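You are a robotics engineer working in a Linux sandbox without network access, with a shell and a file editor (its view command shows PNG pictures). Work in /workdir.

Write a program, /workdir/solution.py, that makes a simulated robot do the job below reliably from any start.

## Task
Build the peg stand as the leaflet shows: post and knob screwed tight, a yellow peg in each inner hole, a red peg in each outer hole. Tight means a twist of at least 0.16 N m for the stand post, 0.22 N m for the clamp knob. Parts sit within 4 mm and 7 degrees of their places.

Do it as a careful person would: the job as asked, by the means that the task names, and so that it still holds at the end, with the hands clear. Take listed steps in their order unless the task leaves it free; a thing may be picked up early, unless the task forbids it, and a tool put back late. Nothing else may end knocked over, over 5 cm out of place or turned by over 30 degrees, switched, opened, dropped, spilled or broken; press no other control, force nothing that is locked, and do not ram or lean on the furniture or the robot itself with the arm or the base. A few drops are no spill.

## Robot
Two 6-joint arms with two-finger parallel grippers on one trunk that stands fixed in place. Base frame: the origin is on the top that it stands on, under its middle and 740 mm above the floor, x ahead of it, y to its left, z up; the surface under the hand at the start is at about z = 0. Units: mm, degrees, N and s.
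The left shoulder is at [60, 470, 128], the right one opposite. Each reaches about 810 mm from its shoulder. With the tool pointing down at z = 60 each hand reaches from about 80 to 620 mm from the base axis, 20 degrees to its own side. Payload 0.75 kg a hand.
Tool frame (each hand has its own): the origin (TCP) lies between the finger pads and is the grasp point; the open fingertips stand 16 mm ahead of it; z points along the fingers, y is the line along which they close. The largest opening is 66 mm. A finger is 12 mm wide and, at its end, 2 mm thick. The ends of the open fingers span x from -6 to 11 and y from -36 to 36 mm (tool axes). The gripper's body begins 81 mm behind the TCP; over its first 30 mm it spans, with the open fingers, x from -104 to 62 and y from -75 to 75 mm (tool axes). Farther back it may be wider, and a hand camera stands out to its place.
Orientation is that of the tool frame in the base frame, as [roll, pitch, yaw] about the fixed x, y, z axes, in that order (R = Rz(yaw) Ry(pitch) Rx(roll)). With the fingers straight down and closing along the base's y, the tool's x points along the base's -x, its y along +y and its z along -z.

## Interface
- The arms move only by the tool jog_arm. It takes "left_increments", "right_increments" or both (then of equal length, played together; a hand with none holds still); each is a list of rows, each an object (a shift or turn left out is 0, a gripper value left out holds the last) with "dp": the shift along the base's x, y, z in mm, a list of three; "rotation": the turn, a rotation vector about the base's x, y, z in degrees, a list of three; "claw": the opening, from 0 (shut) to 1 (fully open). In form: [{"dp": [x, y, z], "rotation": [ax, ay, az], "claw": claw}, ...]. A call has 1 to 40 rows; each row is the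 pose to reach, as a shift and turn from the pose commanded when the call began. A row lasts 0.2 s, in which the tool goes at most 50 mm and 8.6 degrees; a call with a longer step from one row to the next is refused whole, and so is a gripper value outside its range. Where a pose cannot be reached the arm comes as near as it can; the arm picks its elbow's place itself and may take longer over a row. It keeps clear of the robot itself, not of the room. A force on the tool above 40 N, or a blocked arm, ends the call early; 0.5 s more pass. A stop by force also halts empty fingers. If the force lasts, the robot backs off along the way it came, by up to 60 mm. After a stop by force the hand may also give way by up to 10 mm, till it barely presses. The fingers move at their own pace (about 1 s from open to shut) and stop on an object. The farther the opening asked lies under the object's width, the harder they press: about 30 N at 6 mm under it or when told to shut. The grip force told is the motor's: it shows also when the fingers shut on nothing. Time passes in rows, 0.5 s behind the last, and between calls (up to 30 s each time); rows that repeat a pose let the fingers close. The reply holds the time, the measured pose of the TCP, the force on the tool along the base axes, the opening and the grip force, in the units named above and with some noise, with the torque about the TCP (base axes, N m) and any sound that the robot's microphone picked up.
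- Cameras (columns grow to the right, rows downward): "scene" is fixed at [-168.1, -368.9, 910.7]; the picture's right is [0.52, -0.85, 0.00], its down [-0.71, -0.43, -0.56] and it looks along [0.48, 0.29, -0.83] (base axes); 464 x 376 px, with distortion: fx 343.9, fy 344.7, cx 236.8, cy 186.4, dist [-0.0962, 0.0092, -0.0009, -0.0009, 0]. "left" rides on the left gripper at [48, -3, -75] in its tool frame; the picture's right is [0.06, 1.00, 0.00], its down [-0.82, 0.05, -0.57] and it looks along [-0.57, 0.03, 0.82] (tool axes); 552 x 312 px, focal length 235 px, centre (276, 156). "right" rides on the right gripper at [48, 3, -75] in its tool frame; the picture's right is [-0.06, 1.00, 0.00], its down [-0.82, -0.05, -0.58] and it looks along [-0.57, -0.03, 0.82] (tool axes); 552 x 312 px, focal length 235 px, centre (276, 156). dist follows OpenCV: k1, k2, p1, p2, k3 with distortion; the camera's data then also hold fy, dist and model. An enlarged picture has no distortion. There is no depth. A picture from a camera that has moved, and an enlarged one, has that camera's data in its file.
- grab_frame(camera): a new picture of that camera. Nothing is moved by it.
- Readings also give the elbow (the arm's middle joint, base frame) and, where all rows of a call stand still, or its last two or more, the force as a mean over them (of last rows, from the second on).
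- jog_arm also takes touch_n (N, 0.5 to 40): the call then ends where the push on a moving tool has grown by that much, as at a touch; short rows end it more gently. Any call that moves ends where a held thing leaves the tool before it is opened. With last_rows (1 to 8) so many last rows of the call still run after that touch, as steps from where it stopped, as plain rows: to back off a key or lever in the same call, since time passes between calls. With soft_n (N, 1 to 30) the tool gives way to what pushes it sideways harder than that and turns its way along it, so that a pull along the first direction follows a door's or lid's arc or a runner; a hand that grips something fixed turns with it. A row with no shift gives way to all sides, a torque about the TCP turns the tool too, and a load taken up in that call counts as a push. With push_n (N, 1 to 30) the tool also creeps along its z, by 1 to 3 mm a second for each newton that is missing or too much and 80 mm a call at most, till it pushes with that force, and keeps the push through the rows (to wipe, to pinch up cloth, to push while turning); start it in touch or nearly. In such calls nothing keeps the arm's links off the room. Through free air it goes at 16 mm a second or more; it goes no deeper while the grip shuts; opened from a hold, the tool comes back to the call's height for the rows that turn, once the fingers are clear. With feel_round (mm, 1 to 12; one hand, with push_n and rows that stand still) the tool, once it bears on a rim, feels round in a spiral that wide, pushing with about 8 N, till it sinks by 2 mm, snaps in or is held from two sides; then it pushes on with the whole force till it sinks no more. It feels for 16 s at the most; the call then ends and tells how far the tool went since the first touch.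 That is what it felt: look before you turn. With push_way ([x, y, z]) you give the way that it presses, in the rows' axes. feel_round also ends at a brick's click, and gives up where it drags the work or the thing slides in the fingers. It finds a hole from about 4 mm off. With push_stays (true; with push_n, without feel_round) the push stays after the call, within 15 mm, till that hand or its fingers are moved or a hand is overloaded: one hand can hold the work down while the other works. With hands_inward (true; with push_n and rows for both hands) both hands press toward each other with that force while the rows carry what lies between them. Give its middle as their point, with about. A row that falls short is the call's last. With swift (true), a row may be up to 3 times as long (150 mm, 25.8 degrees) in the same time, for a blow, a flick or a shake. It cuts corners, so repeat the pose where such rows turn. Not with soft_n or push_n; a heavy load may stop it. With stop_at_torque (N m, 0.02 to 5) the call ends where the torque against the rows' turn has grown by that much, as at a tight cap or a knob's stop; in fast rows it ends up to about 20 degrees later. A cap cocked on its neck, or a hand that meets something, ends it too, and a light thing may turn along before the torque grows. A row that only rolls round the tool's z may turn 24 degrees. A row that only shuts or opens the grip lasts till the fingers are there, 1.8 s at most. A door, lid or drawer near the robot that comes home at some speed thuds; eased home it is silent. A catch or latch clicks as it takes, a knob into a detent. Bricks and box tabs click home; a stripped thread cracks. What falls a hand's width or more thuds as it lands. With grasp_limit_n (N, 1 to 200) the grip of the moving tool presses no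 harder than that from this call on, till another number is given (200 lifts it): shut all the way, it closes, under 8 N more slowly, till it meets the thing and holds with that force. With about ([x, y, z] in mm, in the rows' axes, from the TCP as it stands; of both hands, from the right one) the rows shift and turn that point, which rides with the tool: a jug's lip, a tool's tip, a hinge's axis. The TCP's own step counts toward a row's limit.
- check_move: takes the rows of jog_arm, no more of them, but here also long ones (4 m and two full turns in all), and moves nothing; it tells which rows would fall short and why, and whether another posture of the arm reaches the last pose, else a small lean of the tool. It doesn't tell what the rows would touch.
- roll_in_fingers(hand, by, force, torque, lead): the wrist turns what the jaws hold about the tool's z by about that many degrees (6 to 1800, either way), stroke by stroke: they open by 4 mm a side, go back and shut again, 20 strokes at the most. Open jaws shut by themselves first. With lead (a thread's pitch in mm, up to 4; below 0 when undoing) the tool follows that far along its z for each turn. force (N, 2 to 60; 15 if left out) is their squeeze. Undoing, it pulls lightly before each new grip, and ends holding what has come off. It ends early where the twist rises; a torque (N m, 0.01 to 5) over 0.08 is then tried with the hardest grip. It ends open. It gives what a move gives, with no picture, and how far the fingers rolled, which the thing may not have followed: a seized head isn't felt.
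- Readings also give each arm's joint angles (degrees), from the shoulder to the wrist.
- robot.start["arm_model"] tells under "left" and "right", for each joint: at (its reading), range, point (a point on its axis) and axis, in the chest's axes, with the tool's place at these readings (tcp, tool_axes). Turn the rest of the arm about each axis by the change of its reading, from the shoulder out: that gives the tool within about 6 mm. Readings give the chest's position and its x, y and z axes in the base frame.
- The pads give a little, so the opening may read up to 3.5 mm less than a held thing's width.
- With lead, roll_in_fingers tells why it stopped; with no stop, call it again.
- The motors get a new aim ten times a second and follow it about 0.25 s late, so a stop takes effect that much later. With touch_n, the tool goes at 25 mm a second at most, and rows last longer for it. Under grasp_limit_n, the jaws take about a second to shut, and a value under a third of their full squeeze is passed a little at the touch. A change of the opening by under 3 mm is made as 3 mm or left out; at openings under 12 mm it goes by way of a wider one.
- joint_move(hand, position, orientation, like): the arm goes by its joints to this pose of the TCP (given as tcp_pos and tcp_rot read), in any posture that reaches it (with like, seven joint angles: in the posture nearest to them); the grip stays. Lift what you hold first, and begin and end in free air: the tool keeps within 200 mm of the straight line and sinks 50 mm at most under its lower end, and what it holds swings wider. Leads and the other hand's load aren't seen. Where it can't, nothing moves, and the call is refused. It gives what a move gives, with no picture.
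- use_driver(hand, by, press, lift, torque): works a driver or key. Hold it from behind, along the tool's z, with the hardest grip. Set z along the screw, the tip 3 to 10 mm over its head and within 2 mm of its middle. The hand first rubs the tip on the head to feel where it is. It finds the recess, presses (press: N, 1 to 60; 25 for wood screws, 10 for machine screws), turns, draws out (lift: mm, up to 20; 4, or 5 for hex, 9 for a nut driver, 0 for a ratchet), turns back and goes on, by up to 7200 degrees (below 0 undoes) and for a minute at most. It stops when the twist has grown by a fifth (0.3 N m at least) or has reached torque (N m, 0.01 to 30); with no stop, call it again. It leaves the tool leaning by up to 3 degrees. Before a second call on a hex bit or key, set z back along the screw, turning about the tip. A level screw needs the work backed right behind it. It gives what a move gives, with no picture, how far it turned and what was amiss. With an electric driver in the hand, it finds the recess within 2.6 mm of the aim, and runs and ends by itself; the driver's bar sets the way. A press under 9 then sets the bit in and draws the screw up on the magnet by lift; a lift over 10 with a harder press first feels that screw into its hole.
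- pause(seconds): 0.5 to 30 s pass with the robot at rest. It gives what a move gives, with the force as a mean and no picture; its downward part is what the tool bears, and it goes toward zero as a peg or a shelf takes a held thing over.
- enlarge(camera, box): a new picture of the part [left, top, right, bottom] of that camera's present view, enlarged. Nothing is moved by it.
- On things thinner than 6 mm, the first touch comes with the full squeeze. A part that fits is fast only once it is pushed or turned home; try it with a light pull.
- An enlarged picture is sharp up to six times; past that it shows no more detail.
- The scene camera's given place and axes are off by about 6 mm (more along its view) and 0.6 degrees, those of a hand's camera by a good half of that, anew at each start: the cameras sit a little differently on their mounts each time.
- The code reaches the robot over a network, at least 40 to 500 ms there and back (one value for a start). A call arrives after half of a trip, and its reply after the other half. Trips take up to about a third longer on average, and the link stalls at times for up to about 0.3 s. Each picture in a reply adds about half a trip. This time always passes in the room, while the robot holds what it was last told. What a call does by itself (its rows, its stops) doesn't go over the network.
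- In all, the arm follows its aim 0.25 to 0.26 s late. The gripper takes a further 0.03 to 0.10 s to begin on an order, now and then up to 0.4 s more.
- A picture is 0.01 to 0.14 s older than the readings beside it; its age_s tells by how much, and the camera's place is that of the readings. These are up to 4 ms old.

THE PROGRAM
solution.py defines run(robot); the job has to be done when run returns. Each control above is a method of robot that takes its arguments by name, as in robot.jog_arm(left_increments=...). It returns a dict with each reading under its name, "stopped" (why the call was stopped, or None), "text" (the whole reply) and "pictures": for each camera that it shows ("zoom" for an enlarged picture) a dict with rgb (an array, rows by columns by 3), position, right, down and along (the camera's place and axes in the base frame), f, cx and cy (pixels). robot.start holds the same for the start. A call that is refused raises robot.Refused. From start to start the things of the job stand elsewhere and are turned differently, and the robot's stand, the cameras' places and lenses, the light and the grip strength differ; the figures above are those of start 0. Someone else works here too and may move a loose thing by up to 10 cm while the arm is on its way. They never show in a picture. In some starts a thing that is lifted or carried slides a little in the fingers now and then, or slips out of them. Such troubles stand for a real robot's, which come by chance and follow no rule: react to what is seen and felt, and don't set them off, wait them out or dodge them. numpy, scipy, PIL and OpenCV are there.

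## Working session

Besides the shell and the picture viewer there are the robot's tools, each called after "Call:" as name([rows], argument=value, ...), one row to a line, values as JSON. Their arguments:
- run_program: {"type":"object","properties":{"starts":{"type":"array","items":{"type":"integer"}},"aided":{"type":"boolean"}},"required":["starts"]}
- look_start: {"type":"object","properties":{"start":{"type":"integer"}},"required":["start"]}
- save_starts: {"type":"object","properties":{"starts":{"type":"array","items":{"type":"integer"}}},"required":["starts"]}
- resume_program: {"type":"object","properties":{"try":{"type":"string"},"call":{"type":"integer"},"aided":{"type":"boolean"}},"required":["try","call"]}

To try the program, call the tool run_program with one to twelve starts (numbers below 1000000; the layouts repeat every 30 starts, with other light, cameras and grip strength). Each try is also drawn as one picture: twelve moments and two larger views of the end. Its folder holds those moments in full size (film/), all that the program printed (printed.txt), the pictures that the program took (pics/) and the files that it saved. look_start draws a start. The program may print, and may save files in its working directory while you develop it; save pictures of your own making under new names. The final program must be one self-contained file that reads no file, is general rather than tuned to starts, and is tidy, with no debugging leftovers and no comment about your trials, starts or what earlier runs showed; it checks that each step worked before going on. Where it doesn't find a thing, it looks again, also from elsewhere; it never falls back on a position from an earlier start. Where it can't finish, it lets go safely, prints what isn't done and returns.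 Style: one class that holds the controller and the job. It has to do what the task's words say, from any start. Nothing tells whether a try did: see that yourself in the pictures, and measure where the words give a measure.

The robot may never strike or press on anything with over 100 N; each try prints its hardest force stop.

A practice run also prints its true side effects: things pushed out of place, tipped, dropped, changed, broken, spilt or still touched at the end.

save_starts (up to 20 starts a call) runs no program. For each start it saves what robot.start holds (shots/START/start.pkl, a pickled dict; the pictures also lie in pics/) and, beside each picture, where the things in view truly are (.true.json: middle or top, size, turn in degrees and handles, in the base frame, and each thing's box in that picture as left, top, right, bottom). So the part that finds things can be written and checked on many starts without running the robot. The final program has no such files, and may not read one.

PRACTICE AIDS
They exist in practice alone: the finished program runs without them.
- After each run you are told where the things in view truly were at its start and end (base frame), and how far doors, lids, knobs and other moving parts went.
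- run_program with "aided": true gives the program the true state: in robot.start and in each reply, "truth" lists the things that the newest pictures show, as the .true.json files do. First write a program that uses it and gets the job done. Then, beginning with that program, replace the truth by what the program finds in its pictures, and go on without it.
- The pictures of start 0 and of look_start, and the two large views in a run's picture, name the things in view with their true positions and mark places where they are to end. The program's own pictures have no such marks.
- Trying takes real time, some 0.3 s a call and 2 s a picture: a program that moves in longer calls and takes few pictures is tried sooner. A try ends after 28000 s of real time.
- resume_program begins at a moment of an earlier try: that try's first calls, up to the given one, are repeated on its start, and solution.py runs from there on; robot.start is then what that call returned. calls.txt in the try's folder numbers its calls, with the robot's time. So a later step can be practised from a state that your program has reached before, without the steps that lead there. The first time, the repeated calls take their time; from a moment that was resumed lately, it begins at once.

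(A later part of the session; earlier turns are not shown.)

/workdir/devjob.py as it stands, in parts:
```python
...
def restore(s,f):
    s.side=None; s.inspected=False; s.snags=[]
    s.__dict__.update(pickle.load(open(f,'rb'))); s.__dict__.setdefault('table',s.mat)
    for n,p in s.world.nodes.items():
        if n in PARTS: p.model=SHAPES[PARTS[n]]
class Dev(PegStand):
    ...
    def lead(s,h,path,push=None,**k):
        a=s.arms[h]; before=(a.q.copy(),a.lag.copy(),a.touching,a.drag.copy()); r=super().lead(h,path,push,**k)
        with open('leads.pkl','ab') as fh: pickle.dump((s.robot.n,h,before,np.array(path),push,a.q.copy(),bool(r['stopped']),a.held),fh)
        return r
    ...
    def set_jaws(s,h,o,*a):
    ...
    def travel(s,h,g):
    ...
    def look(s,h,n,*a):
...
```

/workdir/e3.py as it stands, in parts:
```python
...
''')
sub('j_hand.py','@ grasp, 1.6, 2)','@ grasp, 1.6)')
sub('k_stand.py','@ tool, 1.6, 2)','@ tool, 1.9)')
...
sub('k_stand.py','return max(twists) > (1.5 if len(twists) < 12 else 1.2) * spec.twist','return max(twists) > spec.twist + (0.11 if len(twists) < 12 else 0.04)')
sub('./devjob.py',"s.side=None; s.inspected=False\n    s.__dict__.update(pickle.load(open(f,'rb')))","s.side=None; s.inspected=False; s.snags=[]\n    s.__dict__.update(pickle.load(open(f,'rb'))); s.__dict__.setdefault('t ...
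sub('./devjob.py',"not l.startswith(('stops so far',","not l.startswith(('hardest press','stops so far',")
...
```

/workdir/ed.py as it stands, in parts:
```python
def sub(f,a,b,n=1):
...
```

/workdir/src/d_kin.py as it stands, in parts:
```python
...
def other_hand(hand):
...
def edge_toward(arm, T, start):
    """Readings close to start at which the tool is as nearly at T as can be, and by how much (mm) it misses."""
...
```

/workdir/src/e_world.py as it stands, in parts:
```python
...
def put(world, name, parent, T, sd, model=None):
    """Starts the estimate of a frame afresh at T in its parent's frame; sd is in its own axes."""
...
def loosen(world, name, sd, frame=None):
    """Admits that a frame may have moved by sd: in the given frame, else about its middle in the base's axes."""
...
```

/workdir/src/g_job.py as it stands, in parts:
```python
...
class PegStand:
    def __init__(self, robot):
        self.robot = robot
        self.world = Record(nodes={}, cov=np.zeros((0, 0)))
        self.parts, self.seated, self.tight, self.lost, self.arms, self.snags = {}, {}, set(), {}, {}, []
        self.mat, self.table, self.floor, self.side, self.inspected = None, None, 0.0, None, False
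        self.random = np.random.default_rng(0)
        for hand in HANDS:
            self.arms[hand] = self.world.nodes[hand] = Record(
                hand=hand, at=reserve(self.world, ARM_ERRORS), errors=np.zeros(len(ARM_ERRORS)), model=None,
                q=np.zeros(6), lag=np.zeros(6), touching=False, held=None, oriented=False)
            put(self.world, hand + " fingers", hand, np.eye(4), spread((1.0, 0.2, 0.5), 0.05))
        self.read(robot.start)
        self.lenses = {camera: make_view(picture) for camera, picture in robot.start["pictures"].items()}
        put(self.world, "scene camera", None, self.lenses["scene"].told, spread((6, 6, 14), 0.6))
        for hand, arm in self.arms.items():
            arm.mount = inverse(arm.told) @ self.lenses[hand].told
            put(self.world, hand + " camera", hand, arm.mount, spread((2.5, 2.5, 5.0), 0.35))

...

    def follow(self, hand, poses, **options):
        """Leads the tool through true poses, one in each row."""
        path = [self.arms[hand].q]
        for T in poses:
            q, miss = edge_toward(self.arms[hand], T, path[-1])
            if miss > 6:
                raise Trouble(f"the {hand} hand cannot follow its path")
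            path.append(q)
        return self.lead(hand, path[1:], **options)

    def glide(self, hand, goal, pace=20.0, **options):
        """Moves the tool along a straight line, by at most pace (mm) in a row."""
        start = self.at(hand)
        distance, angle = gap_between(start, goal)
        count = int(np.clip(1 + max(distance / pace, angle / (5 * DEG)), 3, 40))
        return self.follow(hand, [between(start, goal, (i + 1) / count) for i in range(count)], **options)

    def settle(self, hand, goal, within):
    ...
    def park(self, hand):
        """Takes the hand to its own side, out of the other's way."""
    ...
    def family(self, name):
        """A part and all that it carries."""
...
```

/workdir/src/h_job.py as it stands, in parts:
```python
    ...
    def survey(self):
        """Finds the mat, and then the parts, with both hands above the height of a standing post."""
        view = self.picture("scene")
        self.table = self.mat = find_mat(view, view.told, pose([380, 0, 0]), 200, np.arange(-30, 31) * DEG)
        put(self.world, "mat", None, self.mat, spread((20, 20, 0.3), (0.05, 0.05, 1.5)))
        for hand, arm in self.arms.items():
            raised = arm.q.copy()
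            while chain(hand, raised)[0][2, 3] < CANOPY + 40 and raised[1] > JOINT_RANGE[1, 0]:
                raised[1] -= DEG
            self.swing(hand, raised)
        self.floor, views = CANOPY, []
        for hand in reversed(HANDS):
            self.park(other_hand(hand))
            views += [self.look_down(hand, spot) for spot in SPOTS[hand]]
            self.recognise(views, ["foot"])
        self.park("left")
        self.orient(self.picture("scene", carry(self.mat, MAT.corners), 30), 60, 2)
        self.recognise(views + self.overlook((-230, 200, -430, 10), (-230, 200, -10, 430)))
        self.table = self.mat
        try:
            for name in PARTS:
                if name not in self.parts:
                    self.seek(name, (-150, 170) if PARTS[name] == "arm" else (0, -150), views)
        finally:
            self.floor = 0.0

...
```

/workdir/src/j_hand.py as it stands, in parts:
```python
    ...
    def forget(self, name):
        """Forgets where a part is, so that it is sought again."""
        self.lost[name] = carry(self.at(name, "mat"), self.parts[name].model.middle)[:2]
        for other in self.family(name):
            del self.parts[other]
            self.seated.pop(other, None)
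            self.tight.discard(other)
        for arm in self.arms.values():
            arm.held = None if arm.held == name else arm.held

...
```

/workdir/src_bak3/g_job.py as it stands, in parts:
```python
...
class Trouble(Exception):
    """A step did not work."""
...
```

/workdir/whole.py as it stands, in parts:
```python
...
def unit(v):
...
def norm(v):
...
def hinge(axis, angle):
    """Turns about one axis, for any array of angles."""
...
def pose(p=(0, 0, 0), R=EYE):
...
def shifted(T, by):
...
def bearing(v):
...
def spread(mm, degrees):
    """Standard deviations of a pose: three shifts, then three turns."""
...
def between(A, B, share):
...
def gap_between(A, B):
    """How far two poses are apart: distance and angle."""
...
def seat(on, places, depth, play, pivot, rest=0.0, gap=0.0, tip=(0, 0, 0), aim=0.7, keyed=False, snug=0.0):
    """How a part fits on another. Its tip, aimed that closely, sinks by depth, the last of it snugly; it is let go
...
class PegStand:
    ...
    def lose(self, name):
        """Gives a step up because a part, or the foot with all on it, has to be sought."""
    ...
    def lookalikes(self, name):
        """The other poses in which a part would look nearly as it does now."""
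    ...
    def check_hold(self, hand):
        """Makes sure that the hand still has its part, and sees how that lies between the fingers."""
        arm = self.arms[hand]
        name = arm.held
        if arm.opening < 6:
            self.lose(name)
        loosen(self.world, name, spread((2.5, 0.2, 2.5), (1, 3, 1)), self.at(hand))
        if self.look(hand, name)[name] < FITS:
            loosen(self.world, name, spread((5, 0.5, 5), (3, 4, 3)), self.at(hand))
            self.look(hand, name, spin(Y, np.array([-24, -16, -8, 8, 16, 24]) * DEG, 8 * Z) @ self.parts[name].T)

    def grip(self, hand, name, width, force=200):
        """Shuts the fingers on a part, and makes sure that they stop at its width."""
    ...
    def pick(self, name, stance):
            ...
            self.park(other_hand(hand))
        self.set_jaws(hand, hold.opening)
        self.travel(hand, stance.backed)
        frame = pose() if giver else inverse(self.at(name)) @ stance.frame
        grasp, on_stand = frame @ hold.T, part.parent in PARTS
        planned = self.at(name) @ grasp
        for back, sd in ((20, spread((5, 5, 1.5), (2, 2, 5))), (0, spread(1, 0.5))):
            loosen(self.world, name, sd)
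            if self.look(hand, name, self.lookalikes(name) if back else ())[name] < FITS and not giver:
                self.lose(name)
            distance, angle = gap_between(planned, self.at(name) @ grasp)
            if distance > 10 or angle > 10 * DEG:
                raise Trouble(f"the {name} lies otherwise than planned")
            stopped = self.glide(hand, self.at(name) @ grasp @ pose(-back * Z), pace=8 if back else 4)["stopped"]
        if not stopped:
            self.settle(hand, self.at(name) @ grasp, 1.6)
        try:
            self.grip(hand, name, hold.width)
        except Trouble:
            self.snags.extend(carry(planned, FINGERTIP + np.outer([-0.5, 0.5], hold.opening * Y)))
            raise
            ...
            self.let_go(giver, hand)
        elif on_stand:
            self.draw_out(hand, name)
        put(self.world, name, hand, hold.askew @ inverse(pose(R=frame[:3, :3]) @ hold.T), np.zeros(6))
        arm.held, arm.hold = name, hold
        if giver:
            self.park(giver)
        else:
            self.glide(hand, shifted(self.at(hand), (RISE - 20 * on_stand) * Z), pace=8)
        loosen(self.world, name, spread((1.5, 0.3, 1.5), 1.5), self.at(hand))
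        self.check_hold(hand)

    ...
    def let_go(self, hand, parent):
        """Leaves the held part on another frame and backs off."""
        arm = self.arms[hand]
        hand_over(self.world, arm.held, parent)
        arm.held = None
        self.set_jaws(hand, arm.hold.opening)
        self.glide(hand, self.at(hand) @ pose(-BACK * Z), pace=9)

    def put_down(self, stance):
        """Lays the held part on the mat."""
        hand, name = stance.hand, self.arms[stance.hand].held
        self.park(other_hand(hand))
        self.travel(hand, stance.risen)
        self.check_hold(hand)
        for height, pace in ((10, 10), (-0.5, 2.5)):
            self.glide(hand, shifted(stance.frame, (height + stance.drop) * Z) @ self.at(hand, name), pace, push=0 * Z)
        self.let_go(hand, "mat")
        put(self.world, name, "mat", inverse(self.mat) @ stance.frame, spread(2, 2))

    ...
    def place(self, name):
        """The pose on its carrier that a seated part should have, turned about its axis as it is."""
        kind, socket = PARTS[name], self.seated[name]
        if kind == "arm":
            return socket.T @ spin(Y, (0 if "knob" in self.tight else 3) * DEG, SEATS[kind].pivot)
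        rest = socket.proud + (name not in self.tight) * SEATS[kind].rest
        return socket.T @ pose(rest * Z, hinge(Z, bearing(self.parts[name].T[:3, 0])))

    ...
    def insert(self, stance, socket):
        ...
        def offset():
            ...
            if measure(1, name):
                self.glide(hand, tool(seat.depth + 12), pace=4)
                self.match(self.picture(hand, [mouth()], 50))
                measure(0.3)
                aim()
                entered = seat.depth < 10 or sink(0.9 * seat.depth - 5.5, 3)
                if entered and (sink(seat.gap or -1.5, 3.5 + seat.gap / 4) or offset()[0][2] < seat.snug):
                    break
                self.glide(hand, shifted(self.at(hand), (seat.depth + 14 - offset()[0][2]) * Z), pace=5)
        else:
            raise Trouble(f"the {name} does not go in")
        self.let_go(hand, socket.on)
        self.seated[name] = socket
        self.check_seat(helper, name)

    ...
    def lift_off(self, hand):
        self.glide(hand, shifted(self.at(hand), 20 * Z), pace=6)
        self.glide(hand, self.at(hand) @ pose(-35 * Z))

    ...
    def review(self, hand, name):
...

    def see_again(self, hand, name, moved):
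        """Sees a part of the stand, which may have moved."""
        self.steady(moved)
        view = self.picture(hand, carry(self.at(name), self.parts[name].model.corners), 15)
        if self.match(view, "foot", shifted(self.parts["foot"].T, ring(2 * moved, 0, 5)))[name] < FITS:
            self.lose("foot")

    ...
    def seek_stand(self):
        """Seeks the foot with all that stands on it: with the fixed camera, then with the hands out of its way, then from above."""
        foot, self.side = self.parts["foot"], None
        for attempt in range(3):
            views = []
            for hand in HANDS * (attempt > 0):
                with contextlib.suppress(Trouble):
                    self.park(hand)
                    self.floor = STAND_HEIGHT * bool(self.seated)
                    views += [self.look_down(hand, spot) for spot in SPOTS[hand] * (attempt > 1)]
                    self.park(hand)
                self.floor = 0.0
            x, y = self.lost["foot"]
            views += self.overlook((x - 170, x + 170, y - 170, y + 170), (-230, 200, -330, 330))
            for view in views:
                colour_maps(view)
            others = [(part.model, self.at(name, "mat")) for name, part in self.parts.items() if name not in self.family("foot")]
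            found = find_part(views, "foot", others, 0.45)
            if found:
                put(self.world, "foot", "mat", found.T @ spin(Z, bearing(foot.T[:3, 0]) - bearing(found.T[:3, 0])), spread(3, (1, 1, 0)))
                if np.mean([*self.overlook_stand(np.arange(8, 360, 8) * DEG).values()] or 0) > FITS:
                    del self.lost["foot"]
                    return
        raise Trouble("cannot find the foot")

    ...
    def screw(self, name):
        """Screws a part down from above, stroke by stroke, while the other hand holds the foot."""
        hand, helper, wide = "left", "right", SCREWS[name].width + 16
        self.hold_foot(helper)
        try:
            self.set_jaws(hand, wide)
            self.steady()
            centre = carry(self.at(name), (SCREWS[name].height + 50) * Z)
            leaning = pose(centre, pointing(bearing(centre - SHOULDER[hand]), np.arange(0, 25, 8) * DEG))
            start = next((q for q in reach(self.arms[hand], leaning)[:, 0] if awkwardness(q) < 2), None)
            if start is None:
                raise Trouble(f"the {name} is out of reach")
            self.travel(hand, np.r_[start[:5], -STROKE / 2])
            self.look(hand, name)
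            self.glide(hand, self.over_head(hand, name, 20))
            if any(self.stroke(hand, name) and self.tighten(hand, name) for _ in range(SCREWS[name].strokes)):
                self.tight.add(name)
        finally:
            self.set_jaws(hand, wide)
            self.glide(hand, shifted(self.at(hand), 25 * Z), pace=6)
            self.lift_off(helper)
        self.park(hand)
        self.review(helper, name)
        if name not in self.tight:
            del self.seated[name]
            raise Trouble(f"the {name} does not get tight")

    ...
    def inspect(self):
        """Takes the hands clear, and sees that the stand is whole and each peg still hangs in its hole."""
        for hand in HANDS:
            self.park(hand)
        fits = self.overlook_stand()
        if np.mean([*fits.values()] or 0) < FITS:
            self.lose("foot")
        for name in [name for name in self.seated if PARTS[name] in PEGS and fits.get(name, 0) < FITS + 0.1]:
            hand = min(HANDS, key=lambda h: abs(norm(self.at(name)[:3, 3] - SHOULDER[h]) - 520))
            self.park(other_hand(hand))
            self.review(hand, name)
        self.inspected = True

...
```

```bash
cd /workdir; cp -r src src_bak5; cat > e4.py <<'E'
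from ed import *
sub('j_hand','''        return socket.T @ pose(rest * Z, hinge(Z, bearing(self.parts[name].T[:3, 0])))''',
'''        return socket.T @ pose(rest * Z, hinge(Z, bearing(self.parts[name].T[:3, 0]) - bearing(socket.T[:3, 0])))''')
sub('g_job','''    def follow(self, hand, poses, **options):
        """Leads the tool through true poses, one in each row."""
        path = [self.arms[hand].q]
        for T in poses:
            q, miss = edge_toward(self.arms[hand], T, path[-1])
            if miss > 6:
                raise Trouble(f"the {hand} hand cannot follow its path")
            path.append(q)
        return self.lead(hand, path[1:], **options)

    def glide(self, hand, goal, pace=20.0, **options):
        """Moves the tool along a straight line, by at most pace (mm) in a row."""
        start = self.at(hand)
        distance, angle = gap_between(start, goal)
        count = int(np.clip(1 + max(distance / pace, angle / (5 * DEG)), 3, 40))
        return self.follow(hand, [between(start, goal, (i + 1) / count) for i in range(count)], **options)
''','''    def glide(self, hand, goal, pace=20.0, slack=6.0, **options):
        """Moves the tool along a straight line, by at most pace (mm) in a row; it may leave the line by slack."""
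        start, path = self.at(hand), [self.arms[hand].q]
        distance, angle = gap_between(start, goal)
        count = int(np.clip(1 + max(distance / pace, angle / (5 * DEG)), 3, 40))
        for i in range(count):
            q, miss = edge_toward(self.arms[hand], between(start, goal, (i + 1) / count), path[-1])
            if miss > slack:
                raise Trouble(f"the {hand} hand cannot follow its path")
            path.append(q)
        return self.lead(hand, path[1:], **options)

    def retreat(self, hand, up=0.0, back=0.0, pace=8.0):
        """Takes the tool up, or back along its fingers, as well as the arm's reach allows."""
        self.glide(hand, shifted(self.at(hand), up * Z) @ pose(-back * Z), pace, slack=np.inf)
''')
sub('j_hand','''            self.glide(hand, shifted(self.at(hand), (RISE - 20 * on_stand) * Z), pace=8)''','''            self.retreat(hand, up=RISE - 20 * on_stand)''')
sub('j_hand','''        self.set_jaws(hand, arm.hold.opening)
        self.glide(hand, self.at(hand) @ pose(-BACK * Z), pace=9)''','''        self.set_jaws(hand, arm.hold.opening)
        self.retreat(hand, back=BACK)''')
sub('j_hand','''                self.glide(hand, shifted(self.at(hand), (seat.depth + 14 - offset()[0][2]) * Z), pace=5)''','''                self.retreat(hand, up=seat.depth + 14 - offset()[0][2], pace=5)''')
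sub('k_stand','''        self.glide(hand, shifted(self.at(hand), 20 * Z), pace=6)
        self.glide(hand, self.at(hand) @ pose(-35 * Z))''','''        self.retreat(hand, up=20, pace=6)
        self.retreat(hand, back=35, pace=20)''')
sub('k_stand','''        self.glide(hand, self.at(hand) @ pose(-BACK * Z), pace=9)''','''        self.retreat(hand, back=BACK)''')
sub('k_stand','''            self.glide(hand, shifted(self.at(hand), 25 * Z), pace=6)''','''            self.retreat(hand, up=25, pace=6)''')
sub('k_stand','''                with contextlib.suppress(Trouble):
                    self.glide(hand, shifted(self.at(hand), 30 * Z) if arm.held else self.at(hand) @ pose(-40 * Z), pace=8)''',
'''                self.retreat(hand, *((30, 0) if arm.held else (0, 40)))''')
sub('j_hand','''        if arm.opening < 6:
            self.lose(name)
        loosen(self.world, name, spread((2.5, 0.2, 2.5), (1, 3, 1)), self.at(hand))
        if self.look(hand, name)[name] < FITS:
''','''        loosen(self.world, name, spread((2.5, 0.2, 2.5), (1, 3, 1)), self.at(hand))
        if arm.opening < 6 or self.look(hand, name)[name] < FITS:
            self.set_jaws(hand, 0)
            if arm.opening < 6:
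                self.lose(name)
''')
sub('j_hand','''            if self.look(hand, name, self.lookalikes(name) if back else ())[name] < FITS and not giver:
                self.lose(name)
            distance, angle = gap_between(planned, self.at(name) @ grasp)
            if distance > 10 or angle > 10 * DEG:
                raise''','''            fits = self.look(hand, name, self.lookalikes(name) if back else ())
            distance, angle = gap_between(planned, self.at(name) @ grasp)
            moved = distance > 10 or angle > 10 * DEG
            if fits[name] < FITS + 0.18 * (moved and not on_stand) and not giver:
                self.lose(name)
            if moved:
                raise''')
sub('j_hand','''        self.travel(hand, stance.risen)
        avoid = [unit(np.cross(Z, self.at(hand)[:3, 1]))]''','''        self.travel(hand, stance.risen)
        self.meant, avoid = {name: socket}, [unit(np.cross(Z, self.at(hand)[:3, 1]))]''')
sub('g_job','''self.parts, self.seated, self.tight, self.lost, self.arms, self.snags = {}, {}, set(), {}, {}, []''',
'''self.arms, self.parts, self.seated, self.lost, self.meant, self.tight, self.snags = {}, {}, {}, {}, {}, set(), []''')
sub('k_stand','''    def see_again(self, hand, name, moved):''','''    def reviewer(self, name):
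        """The hand that is best placed to look at a part of the stand; the other makes way."""
        hand = min(HANDS, key=lambda h: abs(norm(self.at(name)[:3, 3] - SHOULDER[h]) - 520))
        self.park(other_hand(hand))
        return hand

    def seek_in_place(self, name):
        """Sees whether a lost part has fallen into the place for which it was meant."""
        socket = self.seated[name] = self.meant.pop(name)
        self.parts[name] = put(self.world, name, socket.on, socket.T, np.zeros(6), SHAPES[PARTS[name]])
        try:
            self.review(self.reviewer(name), name)
        except Trouble:
            self.seated.pop(name, None)
            raise

    def see_again(self, hand, name, moved):''')
sub('k_stand','''            hand = min(HANDS, key=lambda h: abs(norm(self.at(name)[:3, 3] - SHOULDER[h]) - 520))
            self.park(other_hand(hand))
            self.review(hand, name)''','''            self.review(self.reviewer(name), name)''')
sub('k_stand','''            if name not in self.parts:
                return functools''','''            if name in self.meant and name not in self.parts:
                return functools.partial(self.seek_in_place, name)
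            if name not in self.parts:
                return functools''')
E
python e4.py; cat ed.py; grep -n "follow" src/* devjob.py mock.py; sed -n 1,80p src/e_world.py
```

```text
def sub(f,a,b,n=1):
    f='/workdir/src/'+f if not f.startswith(('/','.')) else f
    s=open(f).read(); assert s.count(a)>=1,(f,a); assert n==0 or s.count(a)==1,('many',f,a); open(f,'w').write(s.replace(a,b))
def cut(f,a,b,new):
    """replace from the start of a up to (not including) b; b None = to the end"""
    f='/workdir/src/'+f if not f.startswith(('/','.')) else f
    s=open(f).read(); i=s.index(a); j=len(s) if b is None else s.index(b,i+1); open(f,'w').write(s[:i]+new+s[j:])
src/g_job.py:85:    def follow(self, hand, poses, **options):
src/g_job.py:91:                raise Trouble(f"the {hand} hand cannot follow its path")
src/g_job.py:100:        return self.follow(hand, [between(start, goal, (i + 1) / count) for i in range(count)], **options)


# ---------------------------------------------------------------- the estimate of where everything is
# A tree of frames (hands, cameras, parts) with one covariance over all their errors.

def reserve(world, sd):
    at = slice(len(world.cov), len(world.cov) + len(sd))
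    world.cov = np.pad(world.cov, (0, len(sd)))
    world.cov[at, at] = np.diag(np.square(sd))
    return at


def put(world, name, parent, T, sd, model=None):
    """Starts the estimate of a frame afresh at T in its parent's frame; sd is in its own axes."""
    node = world.nodes.get(name)
    if node is None:
        node = world.nodes[name] = Record(at=reserve(world, sd), model=model, hand=None)
    node.parent, node.T = parent, T
    reset(world, node.at, sd)
    return node


def reset(world, at, sd):
    world.cov[at], world.cov[:, at] = 0, 0
    world.cov[at, at] = np.diag(np.square(sd))


def locate(world, name, delta=None, known=None):
    """A frame's pose with the errors delta, and how a change of these moves it (as a twist in the base frame)."""
    size = len(world.cov)
    if name is None:
        return np.eye(4), np.zeros((6, size))
    if known is not None and name in known:
        return known[name]
    node = world.nodes[name]
    own = np.zeros(node.at.stop - node.at.start) if delta is None else delta[node.at]
    if node.hand:
        G = np.zeros((6, size))
        T, G[:, node.at] = true_tool(node, node.errors + own)
    else:
        above, G = locate(world, node.parent, delta, known)
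        T, G = above @ node.T @ nudge(own), G.copy()
        G[:, node.at] += adjoint(T)
    if known is not None:
        known[name] = T, G
    return T, G


def where(world, name, within=None):
    T = locate(world, name)[0]
    return T if within is None else inverse(locate(world, within)[0]) @ T


def fade(world, arm, travel):
    """Forgets that part of an arm's error which changes as its joints travel."""
    at, kept = slice(arm.at.stop - 6, arm.at.stop), math.exp(-travel / (50 * DEG))
    arm.errors[-6:] *= kept
    world.cov[at] *= kept
    world.cov[:, at] *= kept
    world.cov[at, at] += np.diag(ARM_ERRORS[-6:] ** 2) * (1 - kept ** 2)


def loosen(world, name, sd, frame=None):
    """Admits that a frame may have moved by sd: in the given frame, else about its middle in the base's axes."""
    node, T = world.nodes[name], where(world, name)
    A = adjoint(inverse(T) @ (pose(carry(T, node.model.middle)) if frame is None else frame))
    world.cov[node.at, node.at] += (A * np.square(sd)) @ A.T


def hand_over(world, name, parent):
    """Lets a frame ride on another parent from now on, keeping what is known of it."""
    node = world.nodes[name]
    (T, G), (above, G_above) = locate(world, name), locate(world, parent)
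    change = np.eye(len(world.cov))
    change[node.at] = adjoint(inverse(T)) @ (G - G_above)
    world.cov = change @ world.cov @ change.T
    node.parent, node.T = parent, inverse(above) @ T


def doubt(world, name, within, point=(0, 0, 0)):Traceback (most recent call last):
  File "/workdir/e4.py", line 2, in <module>
    sub('j_hand','''        return socket.T @ pose(rest * Z, hinge(Z, bearing(self.parts[name].T[:3, 0])))''',
    ~~~^^^^^^^^^^^^^^^^^^^^^^^^^^^^^^^^^^^^^^^^^^^^^^^^^^^^^^^^^^^^^^^^^^^^^^^^^^^^^^^^^^^^^^^^^^^^^^^^^^^^^^^
    '''        return socket.T @ pose(rest * Z, hinge(Z, bearing(self.parts[name].T[:3, 0]) - bearing(socket.T[:3, 0])))''')
    ^^^^^^^^^^^^^^^^^^^^^^^^^^^^^^^^^^^^^^^^^^^^^^^^^^^^^^^^^^^^^^^^^^^^^^^^^^^^^^^^^^^^^^^^^^^^^^^^^^^^^^^^^^^^^^^^^^^^^^^^
  File "/workdir/ed.py", line 3, in sub
    s=open(f).read(); assert s.count(a)>=1,(f,a); assert n==0 or s.count(a)==1,('many',f,a); open(f,'w').write(s.replace(a,b))
      ~~~~^^^
FileNotFoundError: [Errno 2] No such file or directory: '/workdir/src/j_hand'
```

```bash
cd /workdir; sed -i "s/sub('\([a-z]_[a-z]*\)',/sub('\1.py',/" e4.py; cat >> e4.py <<'E'
sub('j_hand.py','''        for other in self.family(name):
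            del self.parts[other]''','''        self.meant = {other: socket for other, socket in self.meant.items() if other == name}
        for other in self.family(name):
            del self.parts[other]''')
sub('./devjob.py','s.side=None; s.inspected=False; s.snags=[]','s.side=None; s.inspected=False; s.snags=[]; s.meant={}')
E
python e4.py; grep -n "follow" src/* devjob.py mock.py; cat t11.py; export OMP_NUM_THREADS=1; time python t11.py 3 6 19 | tail
```

```text
src/g_job.py:93:                raise Trouble(f"the {hand} hand cannot follow its path")
from mock import *
import traceback
lib.note=lambda *a:0
class Mock(PegStand):
    def twist(s,h): return 1.0
    def lead(s,h,path,push=None,**k):
        if np.abs(np.diff([s.arms[h].q,*path],axis=0))[:,:5].max()>25*DEG: s.out.append('JUMP')
        setq(s,h,path[-1]); s.t+=.2*len(path)+.9; s.k+=('stop_at_torque' in k)
        return {'stopped':'torque' if 'stop_at_torque' in k and s.k%4==0 else None}
    def swing(s,h,g): s.t+=1.5+np.abs(g-s.arms[h].q)@LEVERS/250; setq(s,h,g); return True
    def set_jaws(s,h,o,force=200):
        a=s.arms[h]; s.t+=1.5
        if o==0:
            P=carry(inverse(s.at(h)),np.vstack([carry(s.at(n),skin(p.model.solids,2) if norm(carry(s.at(n),p.model.middle)-s.at(h)[:3,3])<p.model.radius+10 else p.model.skin) for n,p in s.parts.items()]))
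            P=P[(abs(P[:,0]-2)<5)&(P[:,2]<16)&(P[:,2]>-10)&(abs(P[:,1])<max(a.opening,getattr(getattr(a,"hold",0),"width",0) if a.held else 0)/2+1)]; o=np.ptp(P[:,1])-1 if len(P) else 0
        a.opening=o; a.model=gripper(round(o*2)/2)
    def picture(s,*a,**k): s.t+=.4; s.pics+=1
    def match(s,*a,**k): return collections.defaultdict(lambda:.8,dict.fromkeys(s.parts,.8))
    def pick(s,n,st): s.out.append('%s%s'%(n[0].upper(),desc(s,st))); super().pick(n,st)
    def put_down(s,st): s.out.append('down'); super().put_down(st)
    def insert(s,st,so): s.out.append('>%.1f'%st.cost); super().insert(st,so)
    def slide_stand(s,*a): s.out.append('slide'); super().slide_stand(*a)
    def screw(s,n): s.out.append('screw'); s.k=0; super().screw(n)
for s in [int(a) for a in sys.argv[1:]]:
    if not os.path.exists(f'v/state{s}.pkl'): continue
    j=load(s,Mock); j.lost={}; j.inspected=False; j.out=[]; j.t=j.pics=j.k=0; t=time.time(); bad=0
    for n in PARTS:
        if n not in j.parts: j.parts[n]=put(j.world,n,'mat',pose([100,100,0])@lying('arm')[3],np.ones(6),SHAPES[PARTS[n]])
    for i in range(60):
        step=j.next_step()
        if not step or bad>2: break
        try: step()
        except Trouble as e:
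            j.out.append('!!%s@%s'%(e,traceback.extract_tb(e.__traceback__)[-3].name)); bad+=1; j.recover()
    import re
    print(s,re.sub(r'[YRA][lr][01]\.\d\(t\d+ w[12]5\) >[01]\.\d','.',' '.join(j.out)).replace(' w25','').replace(' w22',''),'| sim %.0f pics %d cpu %.0f'%(j.t,j.pics,time.time()-t),flush=True)
3 slide Pr0.2(t60) >0.2 screw Hl0.2(t40 w58) >0.2 Al0.0(t30 w27) >0.1 Al0.0(t20 w27) >0.1 Al0.0(t20 w27) >0.0 Al0.0(t20 w27) >0.0 Kr0.0(t40 w32) >0.0 screw slide . . . . . . . . | sim 1275 pics 173 cpu 22
6 Pl0.5(t90) >0.0 screw Hl0.3(t30 w58) >0.0 Al1.2(t0 w27) >0.5 Al1.3(t10 w27) >0.0 Al0.1(t30 w27) >0.1 Al0.0(t10 w27) >0.0 Kr0.1(t40 w32) >0.0 screw slide . . . . . . . . | sim 1249 pics 169 cpu 23
19 slide Pr0.0(t90) >0.1 screw Hl0.7(t20 w58) >0.3 Al0.9(t170 w27) Ar0.0(t30 w27) >0.0 Al1.3(t10 w27) >1.2 Al1.3(t20 w27) >0.6 Al0.0(t10 w27) >0.0 Kr0.0(t40 w32) >0.0 screw slide . . . . . . . . | sim 1296 pics 177 cpu 28
real	1m14.021s
user	1m13.450s
sys	0m0.418s
```

```bash
cd /workdir; sed 's/^for s in \[int/class Mock(Mock):\n    def check_seat(s,h,n):\n        super().check_seat(h,n)\n        so=s.seated[n]\n        if PARTS[n] in PEGS and so.presses==0: so.proud=3.0\n        if n in ("arm 2","red 1","hub") and n not in s.done: s.done.add(n); s.lose(n)\n    def press_home(s,n): s.out.append("press"); super().press_home(n)\n    def seek_in_place(s,n): s.out.append("inplace"); super().seek_in_place(n)\nfor s in [int/; s/j.lost={};/j.lost={}; j.done=set();/; s/bad>2/bad>6/' t11.py > t27.py; export OMP_NUM_THREADS=1; time python t27.py 3 7 | tail
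```

```text
3 slide Pr0.2(t60) >0.2 screw Hl0.2(t40 w58) >0.2 !!the hub is not where it was@insert inplace Al0.0(t20 w27) >0.0 Al0.5(t20 w27) >0.0 !!the arm 2 is not where it was@insert inplace Al0.0(t10 w27) >0.0 Al0.0(t20 w27) >0.0 Kr0.0(t40 w32) >0.0 screw slide . press . press . press . press . press . press . press . !!the red 1 is not where it was@insert inplace press | sim 1468 pics 198 cpu 27
7 slide Pr0.0(t100) >0.0 screw Hr0.1(t50 w58) >0.5 !!the hub is not where it was@insert inplace Al0.1(t10 w27) >0.0 Al1.2(t10 w27) >0.0 !!the arm 2 is not where it was@insert inplace Al0.0(t90 w11) >0.4 Al0.1(t20 w27) >0.0 Kr0.0(t40 w32) >0.0 screw slide . press . press . press . press . press . press . press . !!the red 1 is not where it was@insert inplace press | sim 1471 pics 198 cpu 25
real	0m53.424s
user	0m53.086s
sys	0m0.298s
```

```bash
cd /workdir; ./mk "" 10
```

```text
(no output)
```

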